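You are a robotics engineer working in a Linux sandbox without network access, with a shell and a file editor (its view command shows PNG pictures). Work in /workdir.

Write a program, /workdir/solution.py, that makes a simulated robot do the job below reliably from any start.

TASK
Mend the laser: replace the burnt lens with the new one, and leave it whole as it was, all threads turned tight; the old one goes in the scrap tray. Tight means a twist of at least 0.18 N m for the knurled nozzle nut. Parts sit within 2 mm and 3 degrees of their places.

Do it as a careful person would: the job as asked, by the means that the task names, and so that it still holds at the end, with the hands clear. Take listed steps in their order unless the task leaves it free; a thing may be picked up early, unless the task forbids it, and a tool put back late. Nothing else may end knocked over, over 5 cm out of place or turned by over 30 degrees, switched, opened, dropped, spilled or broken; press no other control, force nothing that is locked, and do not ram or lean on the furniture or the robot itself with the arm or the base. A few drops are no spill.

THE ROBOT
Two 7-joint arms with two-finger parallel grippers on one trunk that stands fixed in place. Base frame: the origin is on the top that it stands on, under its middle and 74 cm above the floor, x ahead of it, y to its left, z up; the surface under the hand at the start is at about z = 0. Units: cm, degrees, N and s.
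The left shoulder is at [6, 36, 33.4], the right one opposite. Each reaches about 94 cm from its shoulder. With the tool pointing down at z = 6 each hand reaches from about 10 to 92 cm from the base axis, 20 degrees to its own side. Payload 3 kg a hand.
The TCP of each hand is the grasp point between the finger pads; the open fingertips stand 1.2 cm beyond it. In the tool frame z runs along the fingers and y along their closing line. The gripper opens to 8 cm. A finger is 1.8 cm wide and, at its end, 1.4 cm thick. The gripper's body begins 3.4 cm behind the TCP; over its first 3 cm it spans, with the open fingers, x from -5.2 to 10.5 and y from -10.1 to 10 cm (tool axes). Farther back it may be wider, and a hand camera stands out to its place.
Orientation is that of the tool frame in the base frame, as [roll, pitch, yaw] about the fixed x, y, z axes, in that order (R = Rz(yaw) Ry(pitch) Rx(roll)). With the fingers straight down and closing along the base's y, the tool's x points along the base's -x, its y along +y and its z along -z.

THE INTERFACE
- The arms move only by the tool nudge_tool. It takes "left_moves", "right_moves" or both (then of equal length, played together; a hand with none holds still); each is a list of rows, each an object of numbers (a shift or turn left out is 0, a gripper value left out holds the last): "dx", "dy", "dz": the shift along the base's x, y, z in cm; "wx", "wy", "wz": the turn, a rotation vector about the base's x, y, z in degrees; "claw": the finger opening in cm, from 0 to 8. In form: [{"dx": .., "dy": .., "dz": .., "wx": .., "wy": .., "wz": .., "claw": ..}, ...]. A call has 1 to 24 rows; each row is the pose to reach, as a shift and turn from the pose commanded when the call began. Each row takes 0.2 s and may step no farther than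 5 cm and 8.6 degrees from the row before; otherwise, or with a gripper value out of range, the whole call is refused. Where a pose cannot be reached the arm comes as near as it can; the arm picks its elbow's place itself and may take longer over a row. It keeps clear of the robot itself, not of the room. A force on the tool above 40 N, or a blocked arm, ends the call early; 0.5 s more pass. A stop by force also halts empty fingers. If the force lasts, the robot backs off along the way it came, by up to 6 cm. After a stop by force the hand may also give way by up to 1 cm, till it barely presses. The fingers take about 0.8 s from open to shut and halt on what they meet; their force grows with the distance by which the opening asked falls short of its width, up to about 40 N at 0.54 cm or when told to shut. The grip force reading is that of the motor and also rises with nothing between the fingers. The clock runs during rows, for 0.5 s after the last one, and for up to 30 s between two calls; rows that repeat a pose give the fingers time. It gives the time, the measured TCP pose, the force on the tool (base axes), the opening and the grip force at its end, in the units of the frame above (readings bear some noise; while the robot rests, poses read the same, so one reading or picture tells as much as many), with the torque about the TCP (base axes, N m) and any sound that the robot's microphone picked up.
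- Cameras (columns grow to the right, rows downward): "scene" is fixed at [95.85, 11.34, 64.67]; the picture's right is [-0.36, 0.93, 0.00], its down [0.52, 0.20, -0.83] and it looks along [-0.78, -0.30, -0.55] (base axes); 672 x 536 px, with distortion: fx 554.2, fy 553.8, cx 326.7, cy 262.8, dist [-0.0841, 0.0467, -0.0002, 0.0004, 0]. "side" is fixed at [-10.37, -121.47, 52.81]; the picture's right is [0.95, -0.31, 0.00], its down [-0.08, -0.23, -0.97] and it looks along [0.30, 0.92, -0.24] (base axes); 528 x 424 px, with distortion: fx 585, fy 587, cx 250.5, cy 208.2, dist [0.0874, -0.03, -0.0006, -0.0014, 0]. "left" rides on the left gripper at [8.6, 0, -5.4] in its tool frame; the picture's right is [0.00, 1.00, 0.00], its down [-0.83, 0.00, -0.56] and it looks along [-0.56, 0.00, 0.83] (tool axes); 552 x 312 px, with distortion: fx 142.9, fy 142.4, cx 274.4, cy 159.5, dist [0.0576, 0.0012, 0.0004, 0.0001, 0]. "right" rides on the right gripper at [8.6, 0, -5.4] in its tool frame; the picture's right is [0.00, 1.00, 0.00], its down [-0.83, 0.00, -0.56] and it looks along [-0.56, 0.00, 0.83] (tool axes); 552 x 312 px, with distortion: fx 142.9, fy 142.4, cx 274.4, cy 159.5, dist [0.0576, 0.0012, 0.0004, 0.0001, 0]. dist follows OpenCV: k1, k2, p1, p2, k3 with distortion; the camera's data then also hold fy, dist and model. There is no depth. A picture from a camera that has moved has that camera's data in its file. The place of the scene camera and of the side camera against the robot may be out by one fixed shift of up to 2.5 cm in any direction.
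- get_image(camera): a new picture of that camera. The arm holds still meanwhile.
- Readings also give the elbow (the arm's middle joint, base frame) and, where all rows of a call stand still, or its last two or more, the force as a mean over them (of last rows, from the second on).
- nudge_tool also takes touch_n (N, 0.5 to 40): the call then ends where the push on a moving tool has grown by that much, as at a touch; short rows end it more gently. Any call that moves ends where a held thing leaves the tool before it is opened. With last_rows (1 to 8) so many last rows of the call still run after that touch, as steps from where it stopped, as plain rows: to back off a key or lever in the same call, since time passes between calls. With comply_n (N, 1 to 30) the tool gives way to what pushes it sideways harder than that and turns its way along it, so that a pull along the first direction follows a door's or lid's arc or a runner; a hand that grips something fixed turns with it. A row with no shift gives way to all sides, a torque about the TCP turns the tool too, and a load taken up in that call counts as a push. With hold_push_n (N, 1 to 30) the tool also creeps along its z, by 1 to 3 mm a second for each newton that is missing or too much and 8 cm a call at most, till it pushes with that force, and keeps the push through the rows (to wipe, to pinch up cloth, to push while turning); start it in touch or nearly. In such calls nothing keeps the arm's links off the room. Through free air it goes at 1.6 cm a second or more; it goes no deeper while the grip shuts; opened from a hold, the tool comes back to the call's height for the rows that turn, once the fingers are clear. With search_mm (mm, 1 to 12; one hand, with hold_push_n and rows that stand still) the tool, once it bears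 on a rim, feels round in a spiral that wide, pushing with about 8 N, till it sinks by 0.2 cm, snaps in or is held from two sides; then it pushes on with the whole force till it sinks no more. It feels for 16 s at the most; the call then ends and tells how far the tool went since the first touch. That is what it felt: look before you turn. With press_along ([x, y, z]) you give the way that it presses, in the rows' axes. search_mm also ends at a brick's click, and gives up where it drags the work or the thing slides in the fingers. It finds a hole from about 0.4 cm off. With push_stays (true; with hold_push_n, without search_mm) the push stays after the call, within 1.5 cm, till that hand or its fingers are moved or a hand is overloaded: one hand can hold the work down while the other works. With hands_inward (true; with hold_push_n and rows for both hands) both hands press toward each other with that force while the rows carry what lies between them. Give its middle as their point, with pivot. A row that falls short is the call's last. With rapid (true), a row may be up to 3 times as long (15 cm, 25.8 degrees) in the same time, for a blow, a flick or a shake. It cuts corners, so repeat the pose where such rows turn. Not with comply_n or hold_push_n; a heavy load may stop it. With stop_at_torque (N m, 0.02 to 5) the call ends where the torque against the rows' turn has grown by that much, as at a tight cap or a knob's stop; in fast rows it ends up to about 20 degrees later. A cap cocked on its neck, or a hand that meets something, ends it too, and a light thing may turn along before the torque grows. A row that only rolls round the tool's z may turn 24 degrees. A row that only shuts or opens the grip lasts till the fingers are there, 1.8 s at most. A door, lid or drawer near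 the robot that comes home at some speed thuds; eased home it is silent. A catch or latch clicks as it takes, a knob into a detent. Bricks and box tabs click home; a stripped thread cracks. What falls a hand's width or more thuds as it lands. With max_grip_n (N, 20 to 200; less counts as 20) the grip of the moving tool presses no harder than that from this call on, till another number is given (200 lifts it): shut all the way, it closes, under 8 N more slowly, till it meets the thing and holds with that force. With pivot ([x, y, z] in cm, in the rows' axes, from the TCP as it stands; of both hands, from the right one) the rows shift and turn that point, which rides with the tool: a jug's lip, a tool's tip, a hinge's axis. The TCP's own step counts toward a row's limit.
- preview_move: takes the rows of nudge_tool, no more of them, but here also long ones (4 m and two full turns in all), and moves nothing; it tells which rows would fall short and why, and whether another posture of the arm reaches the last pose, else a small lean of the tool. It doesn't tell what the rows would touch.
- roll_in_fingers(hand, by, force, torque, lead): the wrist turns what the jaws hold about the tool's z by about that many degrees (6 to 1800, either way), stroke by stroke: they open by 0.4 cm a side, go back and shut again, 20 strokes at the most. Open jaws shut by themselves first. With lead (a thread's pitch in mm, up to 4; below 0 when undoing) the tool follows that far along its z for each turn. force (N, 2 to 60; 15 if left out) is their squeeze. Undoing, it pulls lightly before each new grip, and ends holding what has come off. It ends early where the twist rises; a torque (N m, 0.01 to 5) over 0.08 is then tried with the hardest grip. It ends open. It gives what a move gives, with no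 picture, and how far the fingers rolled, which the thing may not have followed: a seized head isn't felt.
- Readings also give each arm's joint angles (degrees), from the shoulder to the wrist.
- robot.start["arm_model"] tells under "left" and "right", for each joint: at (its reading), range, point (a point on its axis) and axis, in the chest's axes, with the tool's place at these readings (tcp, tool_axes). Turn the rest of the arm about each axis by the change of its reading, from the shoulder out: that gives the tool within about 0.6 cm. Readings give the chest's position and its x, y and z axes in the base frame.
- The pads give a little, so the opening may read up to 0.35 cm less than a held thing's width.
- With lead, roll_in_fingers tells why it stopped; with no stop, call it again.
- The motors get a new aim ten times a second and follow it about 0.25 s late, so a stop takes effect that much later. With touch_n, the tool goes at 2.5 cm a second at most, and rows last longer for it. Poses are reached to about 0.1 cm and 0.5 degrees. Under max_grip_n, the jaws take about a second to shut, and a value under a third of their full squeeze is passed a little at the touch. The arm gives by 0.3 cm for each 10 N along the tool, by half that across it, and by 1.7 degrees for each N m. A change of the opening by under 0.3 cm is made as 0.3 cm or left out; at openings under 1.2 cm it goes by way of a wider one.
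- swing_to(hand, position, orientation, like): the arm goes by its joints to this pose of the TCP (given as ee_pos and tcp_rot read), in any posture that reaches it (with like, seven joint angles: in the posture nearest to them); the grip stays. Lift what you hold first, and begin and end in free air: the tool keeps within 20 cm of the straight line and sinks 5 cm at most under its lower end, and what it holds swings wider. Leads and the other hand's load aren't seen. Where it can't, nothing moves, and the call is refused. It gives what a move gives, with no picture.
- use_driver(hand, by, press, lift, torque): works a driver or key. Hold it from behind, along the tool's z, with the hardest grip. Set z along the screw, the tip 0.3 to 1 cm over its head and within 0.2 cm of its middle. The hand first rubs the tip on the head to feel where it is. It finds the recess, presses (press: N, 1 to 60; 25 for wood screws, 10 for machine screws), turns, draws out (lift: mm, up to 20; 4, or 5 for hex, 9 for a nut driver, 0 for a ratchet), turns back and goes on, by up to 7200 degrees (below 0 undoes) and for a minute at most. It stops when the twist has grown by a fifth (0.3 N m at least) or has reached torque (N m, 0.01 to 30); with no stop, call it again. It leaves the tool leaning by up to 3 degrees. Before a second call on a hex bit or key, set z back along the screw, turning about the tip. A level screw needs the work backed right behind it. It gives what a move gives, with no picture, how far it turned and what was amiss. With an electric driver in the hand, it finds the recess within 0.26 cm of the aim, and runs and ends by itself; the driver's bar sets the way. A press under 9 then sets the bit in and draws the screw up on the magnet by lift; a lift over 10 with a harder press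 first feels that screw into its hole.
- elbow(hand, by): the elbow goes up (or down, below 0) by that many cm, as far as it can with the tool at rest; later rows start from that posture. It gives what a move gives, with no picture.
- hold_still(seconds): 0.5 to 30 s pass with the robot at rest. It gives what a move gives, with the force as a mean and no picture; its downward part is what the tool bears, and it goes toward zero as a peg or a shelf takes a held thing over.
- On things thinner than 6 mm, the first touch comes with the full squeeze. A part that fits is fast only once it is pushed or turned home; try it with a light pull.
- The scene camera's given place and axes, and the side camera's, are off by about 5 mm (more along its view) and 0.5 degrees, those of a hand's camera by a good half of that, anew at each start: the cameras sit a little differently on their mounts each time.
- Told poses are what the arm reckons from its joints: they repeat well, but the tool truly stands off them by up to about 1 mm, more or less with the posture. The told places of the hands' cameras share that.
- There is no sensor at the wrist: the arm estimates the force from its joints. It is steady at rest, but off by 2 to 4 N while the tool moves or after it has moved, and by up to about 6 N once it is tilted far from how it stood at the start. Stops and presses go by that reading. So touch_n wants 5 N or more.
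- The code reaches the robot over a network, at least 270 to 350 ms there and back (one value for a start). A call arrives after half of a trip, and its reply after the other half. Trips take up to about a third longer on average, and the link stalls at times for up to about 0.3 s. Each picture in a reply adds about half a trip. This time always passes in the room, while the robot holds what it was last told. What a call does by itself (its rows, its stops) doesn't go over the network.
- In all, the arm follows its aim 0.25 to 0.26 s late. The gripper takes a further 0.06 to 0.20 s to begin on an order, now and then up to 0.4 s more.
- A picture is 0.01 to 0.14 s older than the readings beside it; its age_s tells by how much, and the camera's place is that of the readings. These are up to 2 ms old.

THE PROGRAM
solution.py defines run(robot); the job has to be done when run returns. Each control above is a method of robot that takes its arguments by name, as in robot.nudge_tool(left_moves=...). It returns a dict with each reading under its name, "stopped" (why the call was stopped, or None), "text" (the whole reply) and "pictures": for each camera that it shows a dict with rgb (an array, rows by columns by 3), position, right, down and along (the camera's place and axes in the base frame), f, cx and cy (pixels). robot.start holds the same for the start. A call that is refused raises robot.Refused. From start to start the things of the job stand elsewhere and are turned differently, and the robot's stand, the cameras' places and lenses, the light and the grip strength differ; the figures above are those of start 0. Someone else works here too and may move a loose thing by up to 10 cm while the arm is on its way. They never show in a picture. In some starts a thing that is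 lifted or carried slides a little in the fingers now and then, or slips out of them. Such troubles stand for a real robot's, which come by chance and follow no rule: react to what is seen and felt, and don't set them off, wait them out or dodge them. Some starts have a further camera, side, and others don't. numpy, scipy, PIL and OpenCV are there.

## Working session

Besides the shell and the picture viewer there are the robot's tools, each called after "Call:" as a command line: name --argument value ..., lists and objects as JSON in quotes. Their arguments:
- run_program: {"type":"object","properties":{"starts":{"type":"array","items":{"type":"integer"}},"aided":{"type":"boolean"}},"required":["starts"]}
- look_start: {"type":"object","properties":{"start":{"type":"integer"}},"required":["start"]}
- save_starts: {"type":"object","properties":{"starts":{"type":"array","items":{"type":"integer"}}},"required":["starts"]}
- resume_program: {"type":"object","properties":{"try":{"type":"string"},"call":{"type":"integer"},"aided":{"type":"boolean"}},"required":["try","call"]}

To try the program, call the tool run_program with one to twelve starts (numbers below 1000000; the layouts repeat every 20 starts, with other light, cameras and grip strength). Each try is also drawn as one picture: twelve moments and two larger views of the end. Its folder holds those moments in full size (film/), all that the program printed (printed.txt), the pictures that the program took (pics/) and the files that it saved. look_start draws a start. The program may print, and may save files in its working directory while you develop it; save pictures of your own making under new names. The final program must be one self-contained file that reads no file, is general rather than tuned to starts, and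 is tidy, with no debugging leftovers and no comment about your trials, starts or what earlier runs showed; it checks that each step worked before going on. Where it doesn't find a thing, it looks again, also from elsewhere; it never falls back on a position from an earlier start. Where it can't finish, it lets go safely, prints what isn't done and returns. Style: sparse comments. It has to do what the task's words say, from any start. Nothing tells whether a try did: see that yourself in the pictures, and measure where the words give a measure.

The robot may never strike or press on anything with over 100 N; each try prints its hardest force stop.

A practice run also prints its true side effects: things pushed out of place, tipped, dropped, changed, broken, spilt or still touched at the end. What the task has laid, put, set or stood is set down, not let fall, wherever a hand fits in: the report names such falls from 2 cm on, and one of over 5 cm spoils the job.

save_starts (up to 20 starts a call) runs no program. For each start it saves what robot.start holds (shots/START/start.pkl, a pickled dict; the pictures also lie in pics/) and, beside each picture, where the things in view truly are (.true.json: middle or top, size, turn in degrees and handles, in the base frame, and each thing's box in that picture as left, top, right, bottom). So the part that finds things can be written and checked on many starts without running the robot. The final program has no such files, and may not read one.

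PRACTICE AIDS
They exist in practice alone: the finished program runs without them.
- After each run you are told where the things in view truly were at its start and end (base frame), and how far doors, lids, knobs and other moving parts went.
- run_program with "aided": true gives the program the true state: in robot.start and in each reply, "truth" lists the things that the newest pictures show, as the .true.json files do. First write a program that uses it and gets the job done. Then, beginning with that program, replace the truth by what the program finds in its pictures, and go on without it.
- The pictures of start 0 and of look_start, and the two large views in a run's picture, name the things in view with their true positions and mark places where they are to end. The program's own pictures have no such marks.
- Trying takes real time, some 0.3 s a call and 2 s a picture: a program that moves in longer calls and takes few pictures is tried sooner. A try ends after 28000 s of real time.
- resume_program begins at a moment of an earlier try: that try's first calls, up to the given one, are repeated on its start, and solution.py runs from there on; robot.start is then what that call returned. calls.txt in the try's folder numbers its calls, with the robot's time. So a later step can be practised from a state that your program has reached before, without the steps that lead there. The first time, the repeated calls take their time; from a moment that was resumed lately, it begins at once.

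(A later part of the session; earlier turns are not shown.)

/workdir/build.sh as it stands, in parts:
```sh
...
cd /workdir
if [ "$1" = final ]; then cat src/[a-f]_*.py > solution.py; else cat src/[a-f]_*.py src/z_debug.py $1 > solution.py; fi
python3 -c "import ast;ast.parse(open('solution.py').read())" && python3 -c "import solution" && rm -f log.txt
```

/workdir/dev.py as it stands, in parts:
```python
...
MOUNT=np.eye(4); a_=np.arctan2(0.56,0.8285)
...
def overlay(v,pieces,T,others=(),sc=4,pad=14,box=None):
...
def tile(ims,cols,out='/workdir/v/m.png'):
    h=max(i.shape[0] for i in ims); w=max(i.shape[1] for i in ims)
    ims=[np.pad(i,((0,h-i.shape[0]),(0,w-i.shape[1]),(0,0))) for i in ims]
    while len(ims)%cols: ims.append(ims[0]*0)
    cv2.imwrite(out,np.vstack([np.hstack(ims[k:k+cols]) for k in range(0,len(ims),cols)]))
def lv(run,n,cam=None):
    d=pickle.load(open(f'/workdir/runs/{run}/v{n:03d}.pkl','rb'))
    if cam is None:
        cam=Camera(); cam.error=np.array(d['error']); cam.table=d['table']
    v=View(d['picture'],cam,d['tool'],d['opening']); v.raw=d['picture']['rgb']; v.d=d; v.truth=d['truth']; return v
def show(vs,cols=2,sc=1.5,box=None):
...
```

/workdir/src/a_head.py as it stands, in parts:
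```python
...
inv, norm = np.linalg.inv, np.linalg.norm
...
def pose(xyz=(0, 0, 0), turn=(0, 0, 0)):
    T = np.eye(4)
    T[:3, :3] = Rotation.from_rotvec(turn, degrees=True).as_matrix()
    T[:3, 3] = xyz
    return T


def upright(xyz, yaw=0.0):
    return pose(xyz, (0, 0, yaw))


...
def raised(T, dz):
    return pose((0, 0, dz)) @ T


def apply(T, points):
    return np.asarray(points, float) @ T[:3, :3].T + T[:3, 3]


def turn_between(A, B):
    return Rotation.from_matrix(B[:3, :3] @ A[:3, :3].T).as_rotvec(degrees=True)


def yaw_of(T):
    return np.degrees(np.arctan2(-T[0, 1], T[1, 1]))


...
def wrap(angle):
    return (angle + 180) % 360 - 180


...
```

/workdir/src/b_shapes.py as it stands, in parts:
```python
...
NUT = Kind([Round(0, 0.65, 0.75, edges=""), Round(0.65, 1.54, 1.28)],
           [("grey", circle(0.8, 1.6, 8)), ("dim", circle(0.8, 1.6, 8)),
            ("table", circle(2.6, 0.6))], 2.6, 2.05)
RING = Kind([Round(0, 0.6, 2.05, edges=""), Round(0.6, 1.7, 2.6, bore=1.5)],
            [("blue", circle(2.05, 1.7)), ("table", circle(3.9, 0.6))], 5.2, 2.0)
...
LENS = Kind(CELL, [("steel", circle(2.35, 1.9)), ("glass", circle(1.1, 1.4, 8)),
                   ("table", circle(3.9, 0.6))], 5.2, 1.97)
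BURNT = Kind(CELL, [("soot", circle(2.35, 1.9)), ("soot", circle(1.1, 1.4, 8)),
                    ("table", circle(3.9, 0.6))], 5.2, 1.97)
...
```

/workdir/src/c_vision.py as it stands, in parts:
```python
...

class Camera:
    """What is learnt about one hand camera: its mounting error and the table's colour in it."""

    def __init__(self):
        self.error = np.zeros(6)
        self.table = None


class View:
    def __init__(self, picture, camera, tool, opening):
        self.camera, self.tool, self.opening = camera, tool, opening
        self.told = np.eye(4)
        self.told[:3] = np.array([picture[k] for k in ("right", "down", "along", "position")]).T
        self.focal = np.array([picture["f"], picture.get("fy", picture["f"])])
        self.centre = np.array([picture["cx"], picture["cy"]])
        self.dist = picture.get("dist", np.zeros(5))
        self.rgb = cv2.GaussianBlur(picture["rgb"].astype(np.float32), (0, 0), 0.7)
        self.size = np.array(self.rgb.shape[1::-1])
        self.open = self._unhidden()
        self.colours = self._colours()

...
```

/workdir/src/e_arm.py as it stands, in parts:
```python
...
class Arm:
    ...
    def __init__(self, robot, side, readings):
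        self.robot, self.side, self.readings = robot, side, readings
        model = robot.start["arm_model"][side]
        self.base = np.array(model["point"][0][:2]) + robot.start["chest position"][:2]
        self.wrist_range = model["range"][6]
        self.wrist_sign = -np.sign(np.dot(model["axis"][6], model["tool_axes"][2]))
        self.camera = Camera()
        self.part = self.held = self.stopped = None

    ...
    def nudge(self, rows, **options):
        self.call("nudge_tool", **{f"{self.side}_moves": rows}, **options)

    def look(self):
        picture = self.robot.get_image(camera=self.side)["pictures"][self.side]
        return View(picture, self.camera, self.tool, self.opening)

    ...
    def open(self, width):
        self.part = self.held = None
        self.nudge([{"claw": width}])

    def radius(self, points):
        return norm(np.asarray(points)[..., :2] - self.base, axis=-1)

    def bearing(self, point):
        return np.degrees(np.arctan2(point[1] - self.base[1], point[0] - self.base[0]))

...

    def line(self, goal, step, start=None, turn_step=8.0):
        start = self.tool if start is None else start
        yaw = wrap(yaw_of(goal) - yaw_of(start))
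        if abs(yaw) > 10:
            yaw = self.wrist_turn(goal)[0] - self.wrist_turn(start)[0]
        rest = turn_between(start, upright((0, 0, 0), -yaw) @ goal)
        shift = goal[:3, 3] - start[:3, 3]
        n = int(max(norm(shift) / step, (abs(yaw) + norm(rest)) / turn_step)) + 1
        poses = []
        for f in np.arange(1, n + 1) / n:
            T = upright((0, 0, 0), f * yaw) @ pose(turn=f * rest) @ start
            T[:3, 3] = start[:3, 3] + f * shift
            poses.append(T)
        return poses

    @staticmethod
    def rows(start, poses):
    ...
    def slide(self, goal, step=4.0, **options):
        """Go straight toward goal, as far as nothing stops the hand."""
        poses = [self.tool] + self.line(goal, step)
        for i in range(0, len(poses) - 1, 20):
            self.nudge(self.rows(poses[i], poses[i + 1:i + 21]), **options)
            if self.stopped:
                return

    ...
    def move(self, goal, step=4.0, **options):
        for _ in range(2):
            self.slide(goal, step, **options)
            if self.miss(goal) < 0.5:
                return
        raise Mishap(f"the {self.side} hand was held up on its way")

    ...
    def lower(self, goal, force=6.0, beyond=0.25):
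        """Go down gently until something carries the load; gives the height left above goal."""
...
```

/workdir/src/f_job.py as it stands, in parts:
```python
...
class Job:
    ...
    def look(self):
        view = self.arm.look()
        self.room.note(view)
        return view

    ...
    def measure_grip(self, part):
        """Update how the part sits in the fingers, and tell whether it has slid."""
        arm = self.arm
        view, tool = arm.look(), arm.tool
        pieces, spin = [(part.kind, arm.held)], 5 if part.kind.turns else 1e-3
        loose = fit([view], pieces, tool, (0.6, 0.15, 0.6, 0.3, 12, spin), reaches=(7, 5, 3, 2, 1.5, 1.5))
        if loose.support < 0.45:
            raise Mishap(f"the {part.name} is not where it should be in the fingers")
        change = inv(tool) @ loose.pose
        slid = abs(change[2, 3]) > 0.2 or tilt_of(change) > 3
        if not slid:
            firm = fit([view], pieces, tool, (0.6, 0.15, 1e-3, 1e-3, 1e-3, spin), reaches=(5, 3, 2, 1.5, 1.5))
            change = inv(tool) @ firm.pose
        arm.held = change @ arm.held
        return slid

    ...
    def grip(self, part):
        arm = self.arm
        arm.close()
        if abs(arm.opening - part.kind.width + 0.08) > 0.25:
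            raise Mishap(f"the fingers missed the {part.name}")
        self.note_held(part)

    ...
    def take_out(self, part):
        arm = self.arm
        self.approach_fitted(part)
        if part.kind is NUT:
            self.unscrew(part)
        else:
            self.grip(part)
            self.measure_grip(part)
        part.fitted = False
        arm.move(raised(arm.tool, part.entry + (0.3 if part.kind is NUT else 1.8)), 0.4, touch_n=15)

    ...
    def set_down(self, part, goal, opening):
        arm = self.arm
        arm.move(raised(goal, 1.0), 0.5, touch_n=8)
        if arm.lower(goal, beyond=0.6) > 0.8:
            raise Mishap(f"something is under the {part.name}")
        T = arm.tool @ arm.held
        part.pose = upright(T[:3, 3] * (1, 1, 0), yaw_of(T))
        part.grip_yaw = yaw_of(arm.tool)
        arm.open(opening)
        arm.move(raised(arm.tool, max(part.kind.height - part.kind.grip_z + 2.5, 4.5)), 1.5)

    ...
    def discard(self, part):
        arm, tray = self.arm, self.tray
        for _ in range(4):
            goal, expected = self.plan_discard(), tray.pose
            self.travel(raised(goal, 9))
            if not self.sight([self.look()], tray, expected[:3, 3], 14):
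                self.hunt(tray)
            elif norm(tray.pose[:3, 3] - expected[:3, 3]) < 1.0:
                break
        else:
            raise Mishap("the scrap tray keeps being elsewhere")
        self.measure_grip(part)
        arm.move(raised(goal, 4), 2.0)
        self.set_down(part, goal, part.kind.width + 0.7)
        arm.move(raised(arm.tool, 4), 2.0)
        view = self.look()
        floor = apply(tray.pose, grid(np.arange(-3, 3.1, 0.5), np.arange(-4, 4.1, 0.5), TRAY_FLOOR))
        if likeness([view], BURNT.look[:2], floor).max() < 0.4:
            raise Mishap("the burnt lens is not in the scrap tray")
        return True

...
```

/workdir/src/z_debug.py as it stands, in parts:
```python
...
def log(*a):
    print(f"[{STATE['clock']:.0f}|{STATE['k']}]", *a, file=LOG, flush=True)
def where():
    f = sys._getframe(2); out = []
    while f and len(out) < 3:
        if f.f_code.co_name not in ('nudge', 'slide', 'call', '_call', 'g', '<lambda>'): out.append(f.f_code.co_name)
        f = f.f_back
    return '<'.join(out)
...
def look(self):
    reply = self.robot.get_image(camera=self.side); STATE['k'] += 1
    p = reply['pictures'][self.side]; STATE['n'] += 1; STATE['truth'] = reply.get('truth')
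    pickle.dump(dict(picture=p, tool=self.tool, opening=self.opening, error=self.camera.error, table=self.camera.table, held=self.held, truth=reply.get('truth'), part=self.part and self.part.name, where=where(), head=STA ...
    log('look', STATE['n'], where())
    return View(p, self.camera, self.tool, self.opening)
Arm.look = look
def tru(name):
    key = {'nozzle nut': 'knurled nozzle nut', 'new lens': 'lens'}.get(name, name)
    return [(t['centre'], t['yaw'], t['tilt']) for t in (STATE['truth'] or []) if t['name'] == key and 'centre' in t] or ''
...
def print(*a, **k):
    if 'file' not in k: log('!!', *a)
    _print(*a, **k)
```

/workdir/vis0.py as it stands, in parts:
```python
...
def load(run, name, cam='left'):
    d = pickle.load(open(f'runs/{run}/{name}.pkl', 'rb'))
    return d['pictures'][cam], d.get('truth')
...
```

```bash
cd /workdir && python3 - <<'E'
exec(open('/workdir/dev.py').read())
for n in range(14,47):
    d=pickle.load(open(f'runs/010_start1/v{n:03d}.pkl','rb'))
    for t in d['truth']:
        if t['name']=='burnt lens':
            if n==14: print(t)
            print(n,apply(inv(d['tool']),t['centre']).round(2),t['tilt'],round(wrap(t['yaw']-yaw_of(d['tool']))),d['opening'])
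E
```

```text
{'name': 'burnt lens', 'centre': [25.9, -6.0, 7.0], 'size': [5.2, 5.2, 1.9], 'yaw': -90.0, 'tilt': 0, 'foot_top_z': [6.0, 7.9]}
14 [-0.01 -0.01  0.85] 0 -180 5.12
15 [-0.05  0.04  0.85] 0 -180 5.12
16 [-0.05 -0.06  1.02] 0 -176 5.1
17 [-0.04 -0.07  1.11] 0 -170 5.05
18 [-0.02  0.05  1.05] 0 -170 5.05
19 [-0.06 -0.01  1.05] 0 -170 5.05
20 [-0.05  0.05  1.04] 0 -171 5.05
21 [ 0.02 -0.04  1.1 ] 0 -170 5.05
22 [-0.   -0.01  1.14] 1 -170 5.05
23 [-0.03  0.04  1.11] 1 -171 5.05
24 [-0.04  0.    1.16] 0 -170 5.05
25 [-0.01 -0.04  1.07] 0 -166 4.97
26 [0.06 0.04 1.12] 0 -166 4.97
27 [-0.05  0.05  1.05] 0 -165 4.97
28 [-0.01  0.03  1.09] 0 -166 4.97
29 [0.02 0.03 1.39] 0 -165 4.97
30 [0.01 0.05 1.31] 0 -165 4.97
31 [-0.02  0.04  1.34] 1 -165 4.97
32 [-0.02  0.    1.35] 0 -165 4.97
33 [-0.09 -0.12  1.38] 1 -165 4.97
34 [-0.08 -0.02  1.32] 1 -165 4.97
35 [-0.06  0.    1.81] 0 -165 4.95
36 [-0.08  0.02  1.81] 1 -165 4.95
37 [-0.02  0.02  1.75] 0 -165 4.95
38 [-0.08 -0.    1.7 ] 0 -165 4.95
39 [-0.03 -0.02  1.77] 0 -165 4.95
40 [-0.06 -0.04  1.73] 0 -165 4.95
41 [ 0.03 -0.05  1.83] 1 -165 4.95
42 [-0.05 -0.07  2.  ] 0 -165 4.95
43 [-0.07  0.06  2.  ] 0 -166 4.95
44 [ 0.01 -0.06  2.03] 1 -165 4.95
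45 [-0.03 -0.01  2.08] 0 -165 4.95
46 [-0.07  0.04  2.06] 1 -165 4.95
```

```bash
cd /workdir && python3 - <<'E'
exec(open('/workdir/dev.py').read())
ims=[]
for r,n,k in (('010_start4',29,BURNT),('010_start4',31,BURNT),('010_start4',39,LENS),('010_start4',40,LENS),('010_start4',43,RING),('010_start4',44,RING),('010_start4',51,NUT),('010_start4',52,NUT)):
    v=lv(r,n); ims.append(overlay(v,[(k,v.d['held'])],v.tool,sc=4,box=(225,160,325,255)))
tile(ims,4)
E
```

```text
(no output)
```

View /workdir/v/m.png

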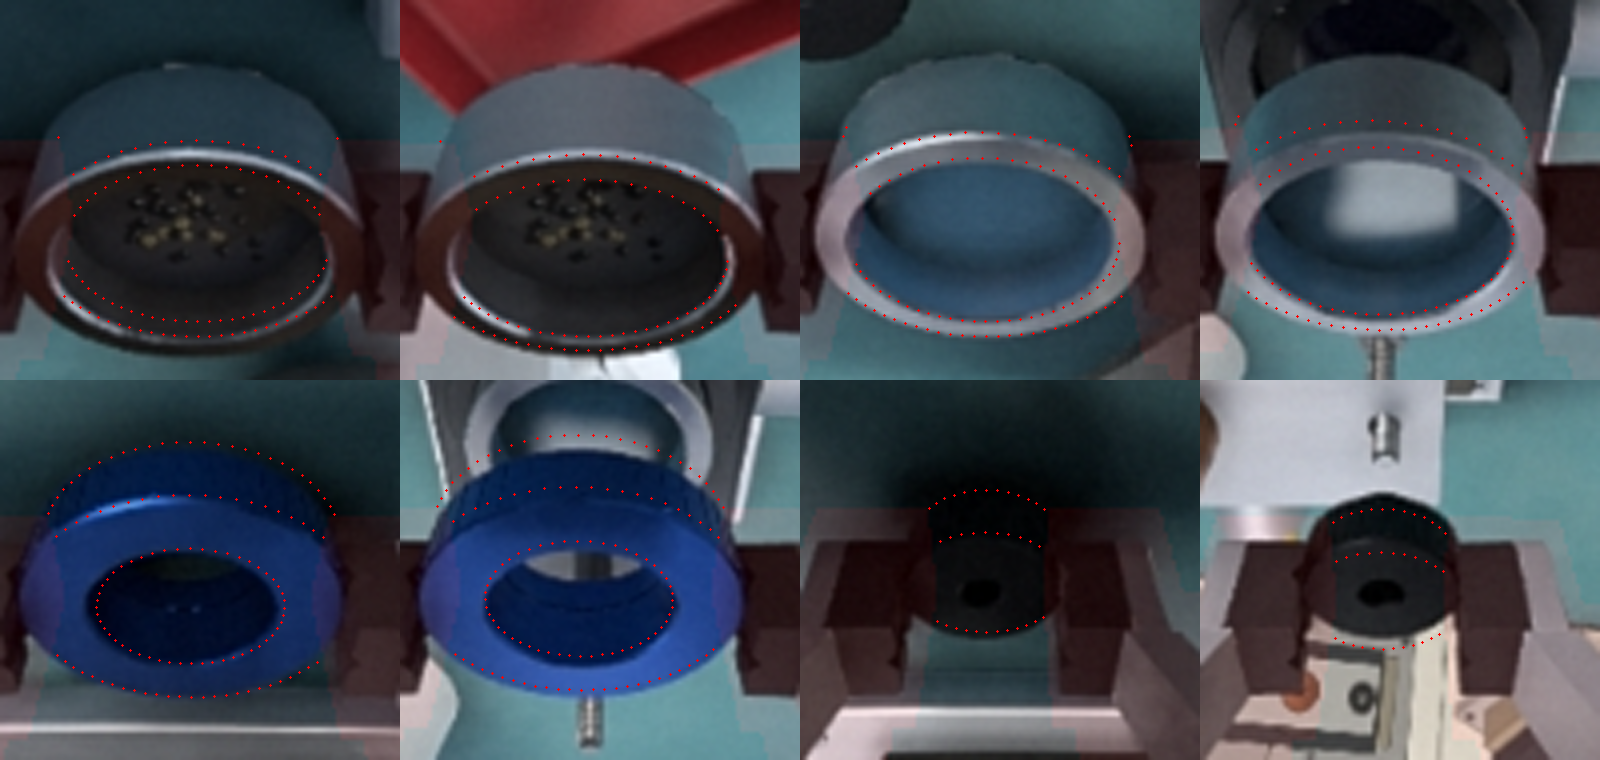

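```bash
cd /workdir && python3 - <<'E'
exec(open('/workdir/dev.py').read())
for n in (39,40,43,44,51,52):
    v=lv('010_start4',n); M=inv(v.tool)@v.told; print(n,M[:3,3],turn_between(MOUNT,M))
d=pickle.load(open('shots/4/start.pkl','rb')); print(d.keys()); 
for s in ('left','right'):
    p=d['pictures'][s]; T=np.eye(4); T[:3]=np.array([p[k] for k in ("right","down","along","position")]).T
    R=Rotation.from_euler('xyz',d[s+'_tcp_rot'],degrees=True); M=inv(pose(d[s+'_ee_pos'],R.as_rotvec(degrees=True)))@T
    print(M[:3,3],turn_between(MOUNT,M),p['position'],p['along'],d[s+'_tcp_rot'])
E
```

```text
39 [ 8.739 -0.097 -5.414] [ 0.038 -0.045  0.083]
40 [ 8.52  -0.063 -5.405] [ 0.05  -0.108  0.051]
43 [ 8.653 -0.071 -5.391] [ 0.077 -0.102  0.089]
44 [ 8.553 -0.035 -5.45 ] [ 0.136 -0.228  0.059]
51 [ 8.55  -0.061 -5.455] [ 0.107 -0.218  0.068]
52 [ 8.691 -0.065 -5.38 ] [ 0.067 -0.072  0.103]
dict_keys(['stopped', 'text', 'clock', 'left_ee_pos', 'left_tcp_rot', 'left_contact_force', 'left_wrist_torque', 'left_grip_width', 'left_gripper_force', 'left_joint angles', 'left_elbow', 'right_ee_pos', 'right_tcp_rot', 'right_contact_force', 'right_wrist_torque', 'right_grip_width', 'right_gripper_force', 'right_joint angles', 'right_elbow', 'chest position', 'chest axes', 'pictures', 'arm_model'])
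[ 8.71 -0.08 -5.41] [ 0.057 -0.095  0.102] [43.   -0.83 47.69] [ 0.561 -0.002 -0.828] [-180.0, 0.0, 180.0]
[ 8.69  -0.074 -5.42 ] [ 0.049 -0.074  0.064] [ 38.27 -44.48  42.32] [ 0.561 -0.002 -0.828] [-179.9, 0.0, -179.9]
```

```bash
cd /workdir && cat > ed.py <<'E'
def sub(f,a,b,c=1):
    f={'a':'src/a_head.py','b':'src/b_shapes.py','c':'src/c_vision.py','d':'src/d_room.py','e':'src/e_arm.py','f':'src/f_job.py','z':'src/z_debug.py'}.get(f,f)
    s=open(f).read(); assert s.count(a)>=1,(f,a)
    if c==1: assert s.count(a)==1,('many',f,a)
    open(f,'w').write(s.replace(a,b))
E
python3 - <<'E'
exec(open('/workdir/ed.py').read())
sub('c','''class Camera:
    """What is learnt about one hand camera: its mounting error and the table's colour in it."""

    def __init__(self):
        self.error = np.zeros(6)
''','''def camera_pose(picture):
    T = np.eye(4)
    T[:3] = np.array([picture[k] for k in ("right", "down", "along", "position")]).T
    return T


class Camera:
    """A hand camera: its told place on the tool, the error of that, and the table's colour in it."""

    def __init__(self, mount):
        self.mount = mount
        self.error = np.zeros(6)
''')
sub('c','''    def __init__(self, picture, camera, tool, opening):
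        self.camera, self.tool, self.opening = camera, tool, opening
        self.told = np.eye(4)
        self.told[:3] = np.array([picture[k] for k in ("right", "down", "along", "position")]).T
''','''    def __init__(self, picture, camera, opening):
        self.camera, self.opening = camera, opening
        self.told = camera_pose(picture)
        self.tool = self.told @ inv(camera.mount)
''')
sub('e','self.camera = Camera()','self.camera = Camera(inv(self.tool) @ camera_pose(robot.start["pictures"][side]))')
sub('e','View(picture, self.camera, self.tool, self.opening)','View(picture, self.camera, self.opening)')
sub('e','''        shift = goal[:3, 3] - start[:3, 3]
        n = int(max(norm(shift) / step, (abs(yaw) + norm(rest)) / turn_step)) + 1
        poses = []
        for f in np.arange(1, n + 1) / n:
            T = upright((0, 0, 0), f * yaw) @ pose(turn=f * rest) @ start
            T[:3, 3] = start[:3, 3] + f * shift
            poses.append(T)
        return poses
''','''        a, b = start[:3, 3], goal[:3, 3]
        way = np.linspace(a, b, 50)
        radii = np.linspace(self.radius(a), self.radius(b), 50)
        if self.radius(way).min() < min(radii.min() - 0.5, 35):
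            angles = np.radians(np.linspace(self.bearing(a), self.bearing(b), 50))
            way[:, :2] = self.base + radii[:, None] * np.c_[np.cos(angles), np.sin(angles)]
        length = 49 * norm(np.diff(way, axis=0), axis=1).max()
        n = int(max(length / step, (abs(yaw) + norm(rest)) / turn_step)) + 1
        poses = []
        for f in np.arange(1, n + 1) / n:
            T = upright((0, 0, 0), f * yaw) @ pose(turn=f * rest) @ start
            T[:3, 3] = [np.interp(49 * f, range(50), c) for c in way.T]
            poses.append(T)
        return poses
''')
sub('e','''    def line(self, goal, step, start=None, turn_step=8.0):
''','''    def line(self, goal, step, start=None, turn_step=8.0):
        """Poses on the straight way to goal, or on an arc where that passes near the shoulder."""
''')
sub('e','''        poses = [self.tool] + self.line(goal, step)
        for i in range(0, len(poses) - 1, 20):
            self.nudge(self.rows(poses[i], poses[i + 1:i + 21]), **options)
''','''        poses = [self.tool] + self.line(goal, step) + [goal] * (1 + (step > 1))
        for i in range(0, len(poses) - 1, 20):
            self.nudge(self.rows(poses[i], poses[i + 1:i + 21]), **options)
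''')
sub('f','''        view, tool = arm.look(), arm.tool
''','''        view = arm.look()
        tool = view.tool
''')
sub('f','''            self.grip(part)
            self.measure_grip(part)
        part.fitted = False''','''            self.grip(part)
        part.fitted = False''')
sub('f','''        self.grip(part)
        self.measure_grip(part)
        arm.move(raised(arm.tool, 3), 1.0)''','''        self.grip(part)
        if part is not self.burnt:
            self.measure_grip(part)
        arm.move(raised(arm.tool, 3), 1.0)''')
sub('f','''        self.measure_grip(part)
        arm.move(raised(goal, 4), 2.0)''','''        arm.move(raised(goal, 4), 2.0)''')
sub('f','''        arm.move(raised(goal, 1.0), 0.5, touch_n=8)
        if arm.lower(goal, beyond=0.6) > 0.8:''','''        arm.move(raised(goal, 1.5), 0.5, touch_n=8)
        if arm.lower(goal, beyond=0.6) > 1.3:''')
sub('z','''tool=self.tool, opening''','''tool=self.tool, mount=self.camera.mount, opening''')
sub('z','View(p, self.camera, self.tool, self.opening)','View(p, self.camera, self.opening)')
sub('z','''    log('look', STATE['n'], where())
''','''    T = camera_pose(p) @ inv(self.camera.mount)
    log('look', STATE['n'], where(), 'lag', T[:3, 3] - self.tool[:3, 3], *[('true held', apply(inv(T), c), ti) for c, _, ti in (tru(self.part.name) if self.part else []) if norm(apply(inv(T), c)) < 4])
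''')
sub('dev.py','''        cam=Camera(); cam.error=np.array(d['error']); cam.table=d['table']
    v=View(d['picture'],cam,d['tool'],d['opening'])''','''        cam=Camera(d.get('mount',MOUNT)); cam.error=np.array(d['error']); cam.table=d['table']
    v=View(d['picture'],cam,d['opening'])''')
E
sed -i "s/\*\[('true held', apply(inv(T), c), ti) for/*[f'true held {apply(inv(T), c)} tilt {ti}' for/" src/z_debug.py; ./build.sh
```

```text
(no output)
```

Call:
run_program --starts '[0,2,3,5,7,10,11,12,13,16,17,18]' --aided true

```text
start 0: the program ran to its end; ended at 817 s after 350 calls; force stops 0; side effects: none; picture: runs/012_start0/film.png
truly, at the start (base frame, cm): lens middle [15.6, -23.1, 1.0], turned -178.0 degrees; pressure ring middle [31.0, -11.0, 8.1], turned -90.0 degrees; gas nozzle middle [31.0, -11.0, 12.0], turned -90.0 degrees; knurled nozzle nut middle [31.0, -5.5, 10.6], turned -90.0 degrees; knurled nozzle nut middle [31.0, -16.5, 10.6], turned -90.0 degrees; burnt lens middle [31.0, -11.0, 6.9], turned -90.0 degrees; scrap tray top [31.0, 19.0, 0.4], turned -90.0 degrees; leaflet middle [62.3, -4.1, 13.3], turned -93.0 degrees; scrap tray middle [31.0, 19.0, 1.4], turned -90.0 degrees
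truly, at the end (base frame, cm): lens middle [31.0, -10.9, 6.9], turned -133.0 degrees; pressure ring middle [31.0, -10.9, 8.1], turned -80.0 degrees; gas nozzle middle [31.1, -10.9, 12.0], turned -90.0 degrees; knurled nozzle nut middle [31.0, -5.5, 10.6], turned -2.0 degrees; knurled nozzle nut middle [31.0, -16.5, 10.6], turned 2.0 degrees; burnt lens middle [30.9, 19.2, 1.4], turned 179.0 degrees; scrap tray top [31.0, 19.0, 0.4], turned -90.0 degrees; leaflet middle [62.3, -4.1, 13.3], turned -93.0 degrees; scrap tray middle [31.0, 19.0, 1.4], turned -90.0 degrees
the new lens slipped; trying again
The lens is replaced and the head is whole and tight.

start 2: the program ran to its end; ended at 783 s after 329 calls; force stops 0; side effects: none; picture: runs/012_start2/film.png
truly, at the start (base frame, cm): lens middle [29.9, -28.3, 1.0], turned -42.0 degrees; pressure ring middle [26.0, -6.0, 8.1], turned -90.0 degrees; gas nozzle middle [26.0, -6.0, 12.0], turned -90.0 degrees; knurled nozzle nut middle [26.0, -0.5, 10.6], turned -90.0 degrees; knurled nozzle nut middle [26.0, -11.5, 10.6], turned -90.0 degrees; burnt lens middle [26.0, -6.0, 6.9], turned -90.0 degrees; scrap tray top [26.0, 24.0, 0.4], turned -90.0 degrees; leaflet middle [56.7, -4.0, 13.3], turned -106.0 degrees
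truly, at the end (base frame, cm): lens middle [26.0, -6.1, 6.9], turned -13.0 degrees; pressure ring middle [26.0, -6.1, 8.1], turned 174.0 degrees; gas nozzle middle [26.0, -6.0, 12.0], turned -90.0 degrees; knurled nozzle nut middle [26.0, -0.5, 10.6], turned 0.0 degrees; knurled nozzle nut middle [26.0, -11.5, 10.6], turned 48.0 degrees; burnt lens middle [26.1, 24.2, 1.4], turned 150.0 degrees; scrap tray top [26.0, 24.0, 0.4], turned -90.0 degrees; leaflet middle [56.7, -4.0, 13.3], turned -106.0 degrees; scrap tray middle [26.0, 24.0, 1.4], turned -90.0 degrees
The lens is replaced and the head is whole and tight.

start 3: the program ran to its end; ended at 944 s after 506 calls; force stops 0; side effects: none; picture: runs/012_start3/film.png
truly, at the start (base frame, cm): lens middle [14.4, -8.7, 1.0], turned 91.0 degrees; pressure ring middle [26.0, -6.0, 8.1], turned -90.0 degrees; gas nozzle middle [26.0, -6.0, 12.0], turned -90.0 degrees; knurled nozzle nut middle [26.0, -0.5, 10.6], turned -90.0 degrees; knurled nozzle nut middle [26.0, -11.5, 10.6], turned -90.0 degrees; burnt lens middle [26.0, -6.0, 6.9], turned -90.0 degrees; scrap tray top [26.0, 24.0, 0.4], turned -90.0 degrees; leaflet middle [55.4, -10.3, 13.3], turned -106.0 degrees; torch middle [63.0, 38.0, 2.2], turned -70.0 degrees
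truly, at the end (base frame, cm): lens middle [14.4, -8.7, 1.0], turned 91.0 degrees; pressure ring middle [14.1, 2.0, 0.9], turned -30.0 degrees; gas nozzle middle [38.0, 10.0, 3.0], turned -90.0 degrees; knurled nozzle nut middle [28.1, 10.0, 0.8], turned -44.0 degrees; knurled nozzle nut middle [30.0, -22.1, 0.8], turned 156.0 degrees; burnt lens middle [26.0, 24.0, 1.4], turned 150.0 degrees; scrap tray top [26.0, 24.0, 0.4], turned -90.0 degrees
the new lens keeps being elsewhere; trying again
the new lens keeps being elsewhere; trying again
the new lens keeps being elsewhere; trying again
the new lens keeps being elsewhere; trying again
the new lens keeps being elsewhere; trying again
the new lens keeps being elsewhere; trying again
Stopped: the new lens could not be handled. Not done: fit the new lens; fit the pressure ring; fit the gas nozzle; fit the nozzle nut; fit the nozzle nut; tighten and check the nuts

start 5: the program ran to its end; ended at 777 s after 318 calls; force stops 2, the hardest at 58 N; side effects: none; picture: runs/012_start5/film.png
truly, at the start (base frame, cm): lens middle [26.5, -20.1, 1.0], turned 138.0 degrees; pressure ring middle [26.0, -1.0, 8.1], turned -90.0 degrees; gas nozzle middle [26.0, -1.0, 12.0], turned -90.0 degrees; knurled nozzle nut middle [26.0, 4.5, 10.6], turned -90.0 degrees; knurled nozzle nut middle [26.0, -6.5, 10.6], turned -90.0 degrees; burnt lens middle [26.0, -1.0, 6.9], turned -90.0 degrees; scrap tray top [26.0, 29.0, 0.4], turned -90.0 degrees; leaflet middle [55.1, -5.6, 13.3], turned -100.0 degrees; torch middle [63.0, 43.0, 2.2], turned -70.0 degrees
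truly, at the end (base frame, cm): lens middle [26.0, -1.0, 6.9], turned 177.0 degrees; pressure ring middle [26.1, -0.9, 8.1], turned -103.0 degrees; gas nozzle middle [26.0, -1.0, 12.0], turned -90.0 degrees; knurled nozzle nut middle [26.0, 4.5, 10.6], turned 49.0 degrees; knurled nozzle nut middle [26.0, -6.5, 10.6], turned 38.0 degrees; burnt lens middle [26.0, 29.1, 1.4], turned -30.0 degrees; scrap tray top [26.0, 29.0, 0.4], turned -90.0 degrees; scrap tray middle [26.0, 29.0, 1.4], turned -90.0 degrees; leaflet middle [55.1, -5.6, 13.3], turned -100.0 degrees
Stopped: a nut does not come tight. Not done: tighten and check the nuts

start 7: the program ran to its end; ended at 783 s after 337 calls; force stops 0; side effects: none; picture: runs/012_start7/film.png
truly, at the start (base frame, cm): lens middle [21.5, -19.0, 1.0], turned -141.0 degrees; pressure ring middle [31.0, -1.0, 8.1], turned -90.0 degrees; gas nozzle middle [31.0, -1.0, 12.0], turned -90.0 degrees; knurled nozzle nut middle [31.0, 4.5, 10.6], turned -90.0 degrees; knurled nozzle nut middle [31.0, -6.5, 10.6], turned -90.0 degrees; burnt lens middle [31.0, -1.0, 6.9], turned -90.0 degrees; scrap tray top [31.0, 29.0, 0.4], turned -90.0 degrees; leaflet middle [56.2, -1.1, 13.3], turned -81.0 degrees; torch middle [68.0, 43.0, 2.2], turned -70.0 degrees; scrap tray middle [31.0, 29.0, 1.4], turned -90.0 degrees
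truly, at the end (base frame, cm): lens middle [31.0, -1.1, 6.9], turned -92.0 degrees; pressure ring middle [30.9, -1.1, 8.1], turned -80.0 degrees; gas nozzle middle [31.0, -1.1, 12.0], turned -90.0 degrees; knurled nozzle nut middle [31.0, 4.5, 10.6], turned 34.0 degrees; knurled nozzle nut middle [31.0, -6.5, 10.6], turned 8.0 degrees; burnt lens middle [31.0, 29.0, 1.4], turned -180.0 degrees; scrap tray top [31.0, 29.0, 0.4], turned -90.0 degrees; leaflet middle [56.2, -1.1, 13.3], turned -81.0 degrees; scrap tray middle [31.0, 29.0, 1.4], turned -90.0 degrees
The lens is replaced and the head is whole and tight.

start 10: the program ran to its end; ended at 793 s after 330 calls; force stops 0; side effects: none; picture: runs/012_start10/film.png
truly, at the start (base frame, cm): lens middle [29.7, -19.2, 1.0], turned 51.0 degrees; pressure ring middle [31.0, -1.0, 8.1], turned -90.0 degrees; gas nozzle middle [31.0, -1.0, 12.0], turned -90.0 degrees; knurled nozzle nut middle [31.0, 4.5, 10.6], turned -90.0 degrees; knurled nozzle nut middle [31.0, -6.5, 10.6], turned -90.0 degrees; burnt lens middle [31.0, -1.0, 6.9], turned -90.0 degrees; scrap tray top [31.0, 29.0, 0.4], turned -90.0 degrees; leaflet middle [62.7, -13.4, 13.3], turned -96.0 degrees; scrap tray middle [31.0, 29.0, 1.4], turned -90.0 degrees
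truly, at the end (base frame, cm): lens middle [30.9, -1.0, 6.9], turned -165.0 degrees; pressure ring middle [30.9, -1.0, 8.1], turned -102.0 degrees; gas nozzle middle [31.1, -1.1, 12.0], turned -90.0 degrees; knurled nozzle nut middle [31.0, 4.5, 10.6], turned 54.0 degrees; knurled nozzle nut middle [31.0, -6.5, 10.6], turned 75.0 degrees; burnt lens middle [31.2, 29.2, 1.4], turned -150.0 degrees; scrap tray top [31.0, 29.0, 0.4], turned -90.0 degrees; scrap tray middle [31.0, 29.0, 1.4], turned -90.0 degrees; leaflet middle [62.7, -13.4, 13.3], turned -96.0 degrees
The lens is replaced and the head is whole and tight.

start 11: the program ran to its end; ended at 250 s after 108 calls; force stops 0; side effects: none; picture: runs/012_start11/film.png
truly, at the start (base frame, cm): lens middle [22.3, -29.3, 1.0], turned -81.0 degrees; pressure ring middle [31.0, -6.0, 8.1], turned -90.0 degrees; gas nozzle middle [31.0, -6.0, 12.0], turned -90.0 degrees; knurled nozzle nut middle [31.0, -0.5, 10.6], turned -90.0 degrees; knurled nozzle nut middle [31.0, -11.5, 10.6], turned -90.0 degrees; burnt lens middle [31.0, -6.0, 6.9], turned -90.0 degrees; scrap tray top [31.0, 24.0, 0.4], turned -90.0 degrees; leaflet middle [61.6, -6.1, 13.3], turned -73.0 degrees
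truly, at the end (base frame, cm): lens middle [22.3, -29.3, 1.0], turned -81.0 degrees; pressure ring middle [31.0, -6.0, 8.1], turned -90.0 degrees; gas nozzle middle [31.0, -6.0, 12.0], turned -90.0 degrees; knurled nozzle nut middle [34.9, 21.2, 1.7], turned 16.0 degrees; knurled nozzle nut middle [17.9, -10.0, 0.8], turned 56.0 degrees; burnt lens middle [31.0, -6.0, 6.9], turned -90.0 degrees; scrap tray top [31.0, 24.2, 0.4], turned -90.0 degrees; scrap tray middle [31.0, 24.2, 1.4], turned -90.0 degrees; leaflet middle [61.6, -6.1, 13.3], turned -73.0 degrees
the nozzle nut slipped; trying again
the left hand was held up on its way; trying again
Stopped: the left hand was held up on its way. Not done: take off the nozzle nut; take off the gas nozzle; take off the pressure ring; put the burnt lens in the scrap tray; fit the new lens; fit the pressure ring; fit the gas nozzle; fit the nozzle nut; fit the nozzle nut; tighten and check the nuts

start 12: the program ran to its end; ended at 534 s after 255 calls; force stops 0; side effects: none; picture: runs/012_start12/film.png
truly, at the start (base frame, cm): lens middle [20.7, -4.7, 1.0], turned 71.0 degrees; pressure ring middle [31.0, -11.0, 8.1], turned -90.0 degrees; gas nozzle middle [31.0, -11.0, 12.0], turned -90.0 degrees; knurled nozzle nut middle [31.0, -5.5, 10.6], turned -90.0 degrees; knurled nozzle nut middle [31.0, -16.5, 10.6], turned -90.0 degrees; burnt lens middle [31.0, -11.0, 6.9], turned -90.0 degrees; scrap tray top [31.0, 19.0, 0.4], turned -90.0 degrees; leaflet middle [55.9, -4.2, 13.3], turned -89.0 degrees; torch middle [68.0, 33.0, 2.2], turned -70.0 degrees
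truly, at the end (base frame, cm): lens middle [18.1, -0.2, 1.0], turned -54.0 degrees; pressure ring middle [12.1, -8.0, 0.9], turned -170.0 degrees; gas nozzle middle [36.0, 4.1, 3.0], turned -10.0 degrees; knurled nozzle nut middle [24.1, 4.0, 0.8], turned -48.0 degrees; knurled nozzle nut middle [32.0, -28.0, 0.8], turned 156.0 degrees; burnt lens middle [31.1, 19.0, 1.4], turned -180.0 degrees; scrap tray top [31.0, 19.0, 0.4], turned -90.0 degrees; scrap tray middle [31.0, 19.0, 1.4], turned -90.0 degrees
the new lens keeps being elsewhere; trying again
the left hand was held up on its way; trying again
the left hand was held up on its way
Stopped: the left hand was held up on its way. Not done: fit the new lens; fit the pressure ring; fit the gas nozzle; fit the nozzle nut; fit the nozzle nut; tighten and check the nuts

start 13: the program ran to its end; ended at 758 s after 345 calls; force stops 0; side effects: none; picture: runs/012_start13/film.png
truly, at the start (base frame, cm): lens middle [14.1, -0.5, 1.0], turned -116.0 degrees; pressure ring middle [26.0, 4.0, 8.1], turned -90.0 degrees; gas nozzle middle [26.0, 4.0, 12.0], turned -90.0 degrees; knurled nozzle nut middle [26.0, 9.5, 10.6], turned -90.0 degrees; knurled nozzle nut middle [26.0, -1.5, 10.6], turned -90.0 degrees; burnt lens middle [26.0, 4.0, 6.9], turned -90.0 degrees; scrap tray top [26.0, 34.0, 0.4], turned -90.0 degrees; leaflet middle [58.2, -5.2, 13.3], turned -101.0 degrees; torch middle [63.0, 48.0, 2.2], turned -70.0 degrees; scrap tray middle [26.0, 34.0, 1.4], turned -90.0 degrees
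truly, at the end (base frame, cm): lens middle [26.0, 3.9, 6.9], turned -52.0 degrees; pressure ring middle [25.9, 4.0, 8.1], turned -80.0 degrees; gas nozzle middle [26.0, 3.9, 12.0], turned -90.0 degrees; knurled nozzle nut middle [26.0, 9.5, 10.6], turned 34.0 degrees; knurled nozzle nut middle [26.0, -1.5, 10.6], turned -16.0 degrees; burnt lens middle [26.0, 34.2, 1.4], turned -150.0 degrees; scrap tray top [26.0, 34.0, 0.4], turned -90.0 degrees; scrap tray middle [26.0, 34.0, 1.4], turned -90.0 degrees; leaflet middle [58.2, -5.2, 13.3], turned -101.0 degrees
the new lens slipped; trying again
the nozzle nut slipped; trying again
The lens is replaced and the head is whole and tight.

start 16: the program ran to its end; ended at 289 s after 117 calls; force stops 0; side effects: none; picture: runs/012_start16/film.png
truly, at the start (base frame, cm): lens middle [21.0, -24.6, 1.0], turned -130.0 degrees; pressure ring middle [31.0, -11.0, 8.1], turned -90.0 degrees; gas nozzle middle [31.0, -11.0, 12.0], turned -90.0 degrees; knurled nozzle nut middle [31.0, -5.5, 10.6], turned -90.0 degrees; knurled nozzle nut middle [31.0, -16.5, 10.6], turned -90.0 degrees; burnt lens middle [31.0, -11.0, 6.9], turned -90.0 degrees; scrap tray top [31.0, 19.0, 0.4], turned -90.0 degrees; leaflet middle [54.4, -11.4, 13.3], turned -79.0 degrees; scrap tray middle [31.0, 19.0, 1.4], turned -90.0 degrees
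truly, at the end (base frame, cm): lens middle [21.0, -24.6, 1.0], turned -130.0 degrees; pressure ring middle [30.9, -11.0, 8.2], turned -90.0 degrees; gas nozzle middle [18.0, 1.9, 3.0], turned -150.0 degrees; knurled nozzle nut middle [18.1, -6.2, 0.8], turned 38.0 degrees; knurled nozzle nut middle [34.1, -28.0, 0.8], turned 159.0 degrees; burnt lens middle [30.9, -11.0, 7.0], turned -90.0 degrees; scrap tray top [31.0, 19.0, 0.4], turned -90.0 degrees; leaflet middle [54.4, -11.4, 13.3], turned -79.0 degrees; scrap tray middle [31.0, 19.0, 1.4], turned -90.0 degrees
Stopped: there is no room to set the pressure ring down. Not done: take off the pressure ring; put the burnt lens in the scrap tray; fit the new lens; fit the pressure ring; fit the gas nozzle; fit the nozzle nut; fit the nozzle nut; tighten and check the nuts
there is no room to set the pressure ring down

start 17: the program ran to its end; ended at 783 s after 328 calls; force stops 0; side effects: none; picture: runs/012_start17/film.png
truly, at the start (base frame, cm): lens middle [18.3, -18.7, 1.0], turned -42.0 degrees; pressure ring middle [26.0, -1.0, 8.1], turned -90.0 degrees; gas nozzle middle [26.0, -1.0, 12.0], turned -90.0 degrees; knurled nozzle nut middle [26.0, 4.5, 10.6], turned -90.0 degrees; knurled nozzle nut middle [26.0, -6.5, 10.6], turned -90.0 degrees; burnt lens middle [26.0, -1.0, 6.9], turned -90.0 degrees; leaflet middle [48.6, -4.3, 13.3], turned -71.0 degrees; torch middle [63.0, 43.0, 2.2], turned -70.0 degrees
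truly, at the end (base frame, cm): lens middle [26.1, -1.0, 6.9], turned 13.0 degrees; pressure ring middle [26.1, -1.0, 8.1], turned -90.0 degrees; gas nozzle middle [26.0, -1.1, 12.0], turned -90.0 degrees; knurled nozzle nut middle [26.0, 4.5, 10.6], turned -23.0 degrees; knurled nozzle nut middle [26.0, -6.5, 10.6], turned 3.0 degrees; burnt lens middle [25.9, 29.0, 1.4], turned 1.0 degrees; scrap tray top [26.0, 29.0, 0.4], turned -90.0 degrees; leaflet middle [48.6, -4.3, 13.3], turned -71.0 degrees; scrap tray middle [26.0, 29.0, 1.4], turned -90.0 degrees
The lens is replaced and the head is whole and tight.

start 18: the program ran to its end; ended at 756 s after 338 calls; force stops 0; side effects: none; picture: runs/012_start18/film.png
truly, at the start (base frame, cm): lens middle [22.0, -19.9, 1.0], turned 33.0 degrees; pressure ring middle [31.0, -11.0, 8.1], turned -90.0 degrees; gas nozzle middle [31.0, -11.0, 12.0], turned -90.0 degrees; knurled nozzle nut middle [31.0, -5.5, 10.6], turned -90.0 degrees; knurled nozzle nut middle [31.0, -16.5, 10.6], turned -90.0 degrees; burnt lens middle [31.0, -11.0, 6.9], turned -90.0 degrees; scrap tray top [31.0, 19.0, 0.4], turned -90.0 degrees; leaflet middle [61.2, -13.7, 13.3], turned -92.0 degrees; torch middle [68.0, 33.0, 2.2], turned -70.0 degrees; scrap tray middle [31.0, 19.0, 1.4], turned -90.0 degrees
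truly, at the end (base frame, cm): lens middle [30.9, -11.0, 6.9], turned 124.0 degrees; pressure ring middle [30.9, -11.0, 8.1], turned -105.0 degrees; gas nozzle middle [30.9, -11.0, 12.0], turned -90.0 degrees; knurled nozzle nut middle [31.0, -5.5, 10.6], turned 43.0 degrees; knurled nozzle nut middle [31.0, -16.5, 10.6], turned 174.0 degrees; burnt lens middle [31.1, 18.9, 1.4], turned -150.0 degrees; scrap tray top [31.0, 19.0, 0.4], turned -90.0 degrees; leaflet middle [61.2, -13.7, 13.3], turned -92.0 degrees; scrap tray middle [31.0, 19.0, 1.4], turned -90.0 degrees
the nozzle nut slipped; trying again
The lens is replaced and the head is whole and tight.
```

```bash
cd /workdir/runs && for s in 0 11 13 18; do echo "#### $s"; grep -nE -B4 -A1 'slipped' 012_start$s/log.txt | grep -vE 'fit |preview|==' | cut -c1-230 | sed 's/; the commanded pose.*one//'; grep -A30 'slipped' 012_start$s/log.txt | grep -m3 -E -- '->' | cut -c1-200; done
```

```text
#### 0
204-[388|166] -> measure_grip new lens False held [0.27 0.15 1.93] tilt 11.9 [([15.7, -23.1, 1.0], -178.0, 0)]
205-[390|167]    l move<pick_up<transfer [ 15.75 -22.97   4.94] yaw -119.9 tilt 11.9 F [0.6, 0.5, -0.4] Tz 0.06 w 5.11 g 40.1 q7 -26.9  
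207-[395|169]    l move<travel<park [ 8.23 -7.96  4.96] yaw 140.0 tilt 11.8 F [0.5, -0.6, 0.2] Tz 0.02 w 2.69 g 0.0 q7 -107.3 stopped in row 15 (left hand): the held thing left the tool 
208:[395|169] !! the new lens slipped; trying again
[412|178] -> sight new lens True [([8.7, -9.6, 1.0], 100.0, 0)]
[417|182] -> sight new lens True [([8.7, -9.6, 1.0], 100.0, 0)]
[425|187] -> measure_grip new lens False held [-0.13  0.07  1.91] tilt 0.0 [([8.7, -9.5, 1.0], 101.0, 0)]
#### 11
93-[204|79]    l pulls_free<unscrew<take_out [31.13 -0.59 13.55] yaw 42.4 tilt 0.2 F [-3.5, 1.4, 0.5] Tz -0.02 w 2.49 g 32.4 q7 96.6  
94-[206|80]    l move<take_out<transfer [31.13 -0.49 15.29] yaw 42.4 tilt 0.2 F [-1.9, 1.3, 0.1] Tz 0.17 w 2.49 g 33.1 q7 97.6  
96-[209|82]    l move<travel<park [31.63  4.71 14.67] yaw -16.9 tilt 0.3 F [-2.0, -1.1, 0.7] Tz 0.21 w 0.0 g 26.0 q7 34.8 stopped in row 8 (left hand): the held thing left the tool 
97:[209|82] !! the nozzle nut slipped; trying again
[219|90] -> sight nozzle nut False [([34.9, 21.2, 1.7], 16.0, 90), ([17.9, -10.0, 0.8], 56.0, 0)]
[219|90] -> sight nozzle nut False [([34.9, 21.2, 1.7], 16.0, 90), ([17.9, -10.0, 0.8], 56.0, 0)]
[229|96] -> sight nozzle nut True [([34.9, 21.2, 1.7], 16.0, 90), ([17.9, -10.0, 0.8], 56.0, 0)]
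#### 13
200-[359|162] -> measure_grip new lens False held [-0.18 -0.12  1.99] tilt 0.1 [([14.1, -0.6, 1.0], -116.0, 0)]
201-[362|163]    r move<pick_up<transfer [14.04 -0.65  4.92] yaw 29.8 tilt 0.4 F [-0.3, 2.0, -1.7] Tz 0.0 w 3.14 g 0.0 q7 68.5 stopped in row 5 (right hand): the held thing left the tool
202:[362|163] !! the new lens slipped; trying again
--
380-[597|282] -> measure_grip nozzle nut False held [-0.04 -0.08  2.06] tilt 0.5 [([26.0, 9.5, 10.6], 37.0, 0), ([32.1, -12.0, 0.8], -65.0, 0)]
381-[599|283]    r move<pick_up<transfer [ 32.09 -12.05   5.06] yaw 149.7 tilt 0.5 F [-0.6, 0.7, -1.4] Tz 0.07 w 0.0 g 25.8 q7 -96.6 stopped in row 5 (right hand): the held thing left the tool; the commanded pose is now the measur
382:[599|283] !! the nozzle nut slipped; trying again
[372|171] -> sight new lens True [([14.2, -0.7, 1.0], -112.0, 0)]
[381|176] -> sight new lens True [([14.2, -0.7, 1.0], -112.0, 0)]
[388|181] -> measure_grip new lens False held [-0.2  -0.08  2.01] tilt 0.1 [([14.2, -0.8, 1.0], -112.0, 0)]
#### 18
53-[103|43]    l pulls_free<unscrew<take_out [ 30.92 -16.43  13.5 ] yaw 25.3 tilt 0.3 F [1.0, 0.0, -1.1] Tz -0.01 w 2.5 g 34.2 q7 83.5  
54-[105|44]    l move<take_out<transfer [ 30.89 -16.43  15.21] yaw 25.3 tilt 0.2 F [2.0, -1.3, -1.5] Tz -0.11 w 2.5 g 34.0 q7 84.1  
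56-[111|46]    l move<travel<park [ 32.65 -23.    13.71] yaw -123.6 tilt 0.3 F [1.1, -1.4, 1.4] Tz 0.07 w 0.0 g 26.0 q7 -54.1 stopped in row 19 (left hand): the held thing left the tool 
57:[111|46] !! the nozzle nut slipped; trying again
[123|54] -> sight nozzle nut True [([31.0, -5.5, 10.6], -90.0, 0), ([32.7, -22.4, 0.8], -56.0, 0)]
[129|58] -> sight nozzle nut True [([31.0, -5.5, 10.6], -90.0, 0), ([32.7, -22.4, 0.8], -56.0, 0)]
[135|63] -> measure_grip nozzle nut True held [1.08 0.04 1.73] tilt 25.8 [([31.0, -5.5, 10.6], -90.0, 0), ([32.6, -22.4, 0.8], -57.0, 0)]
```

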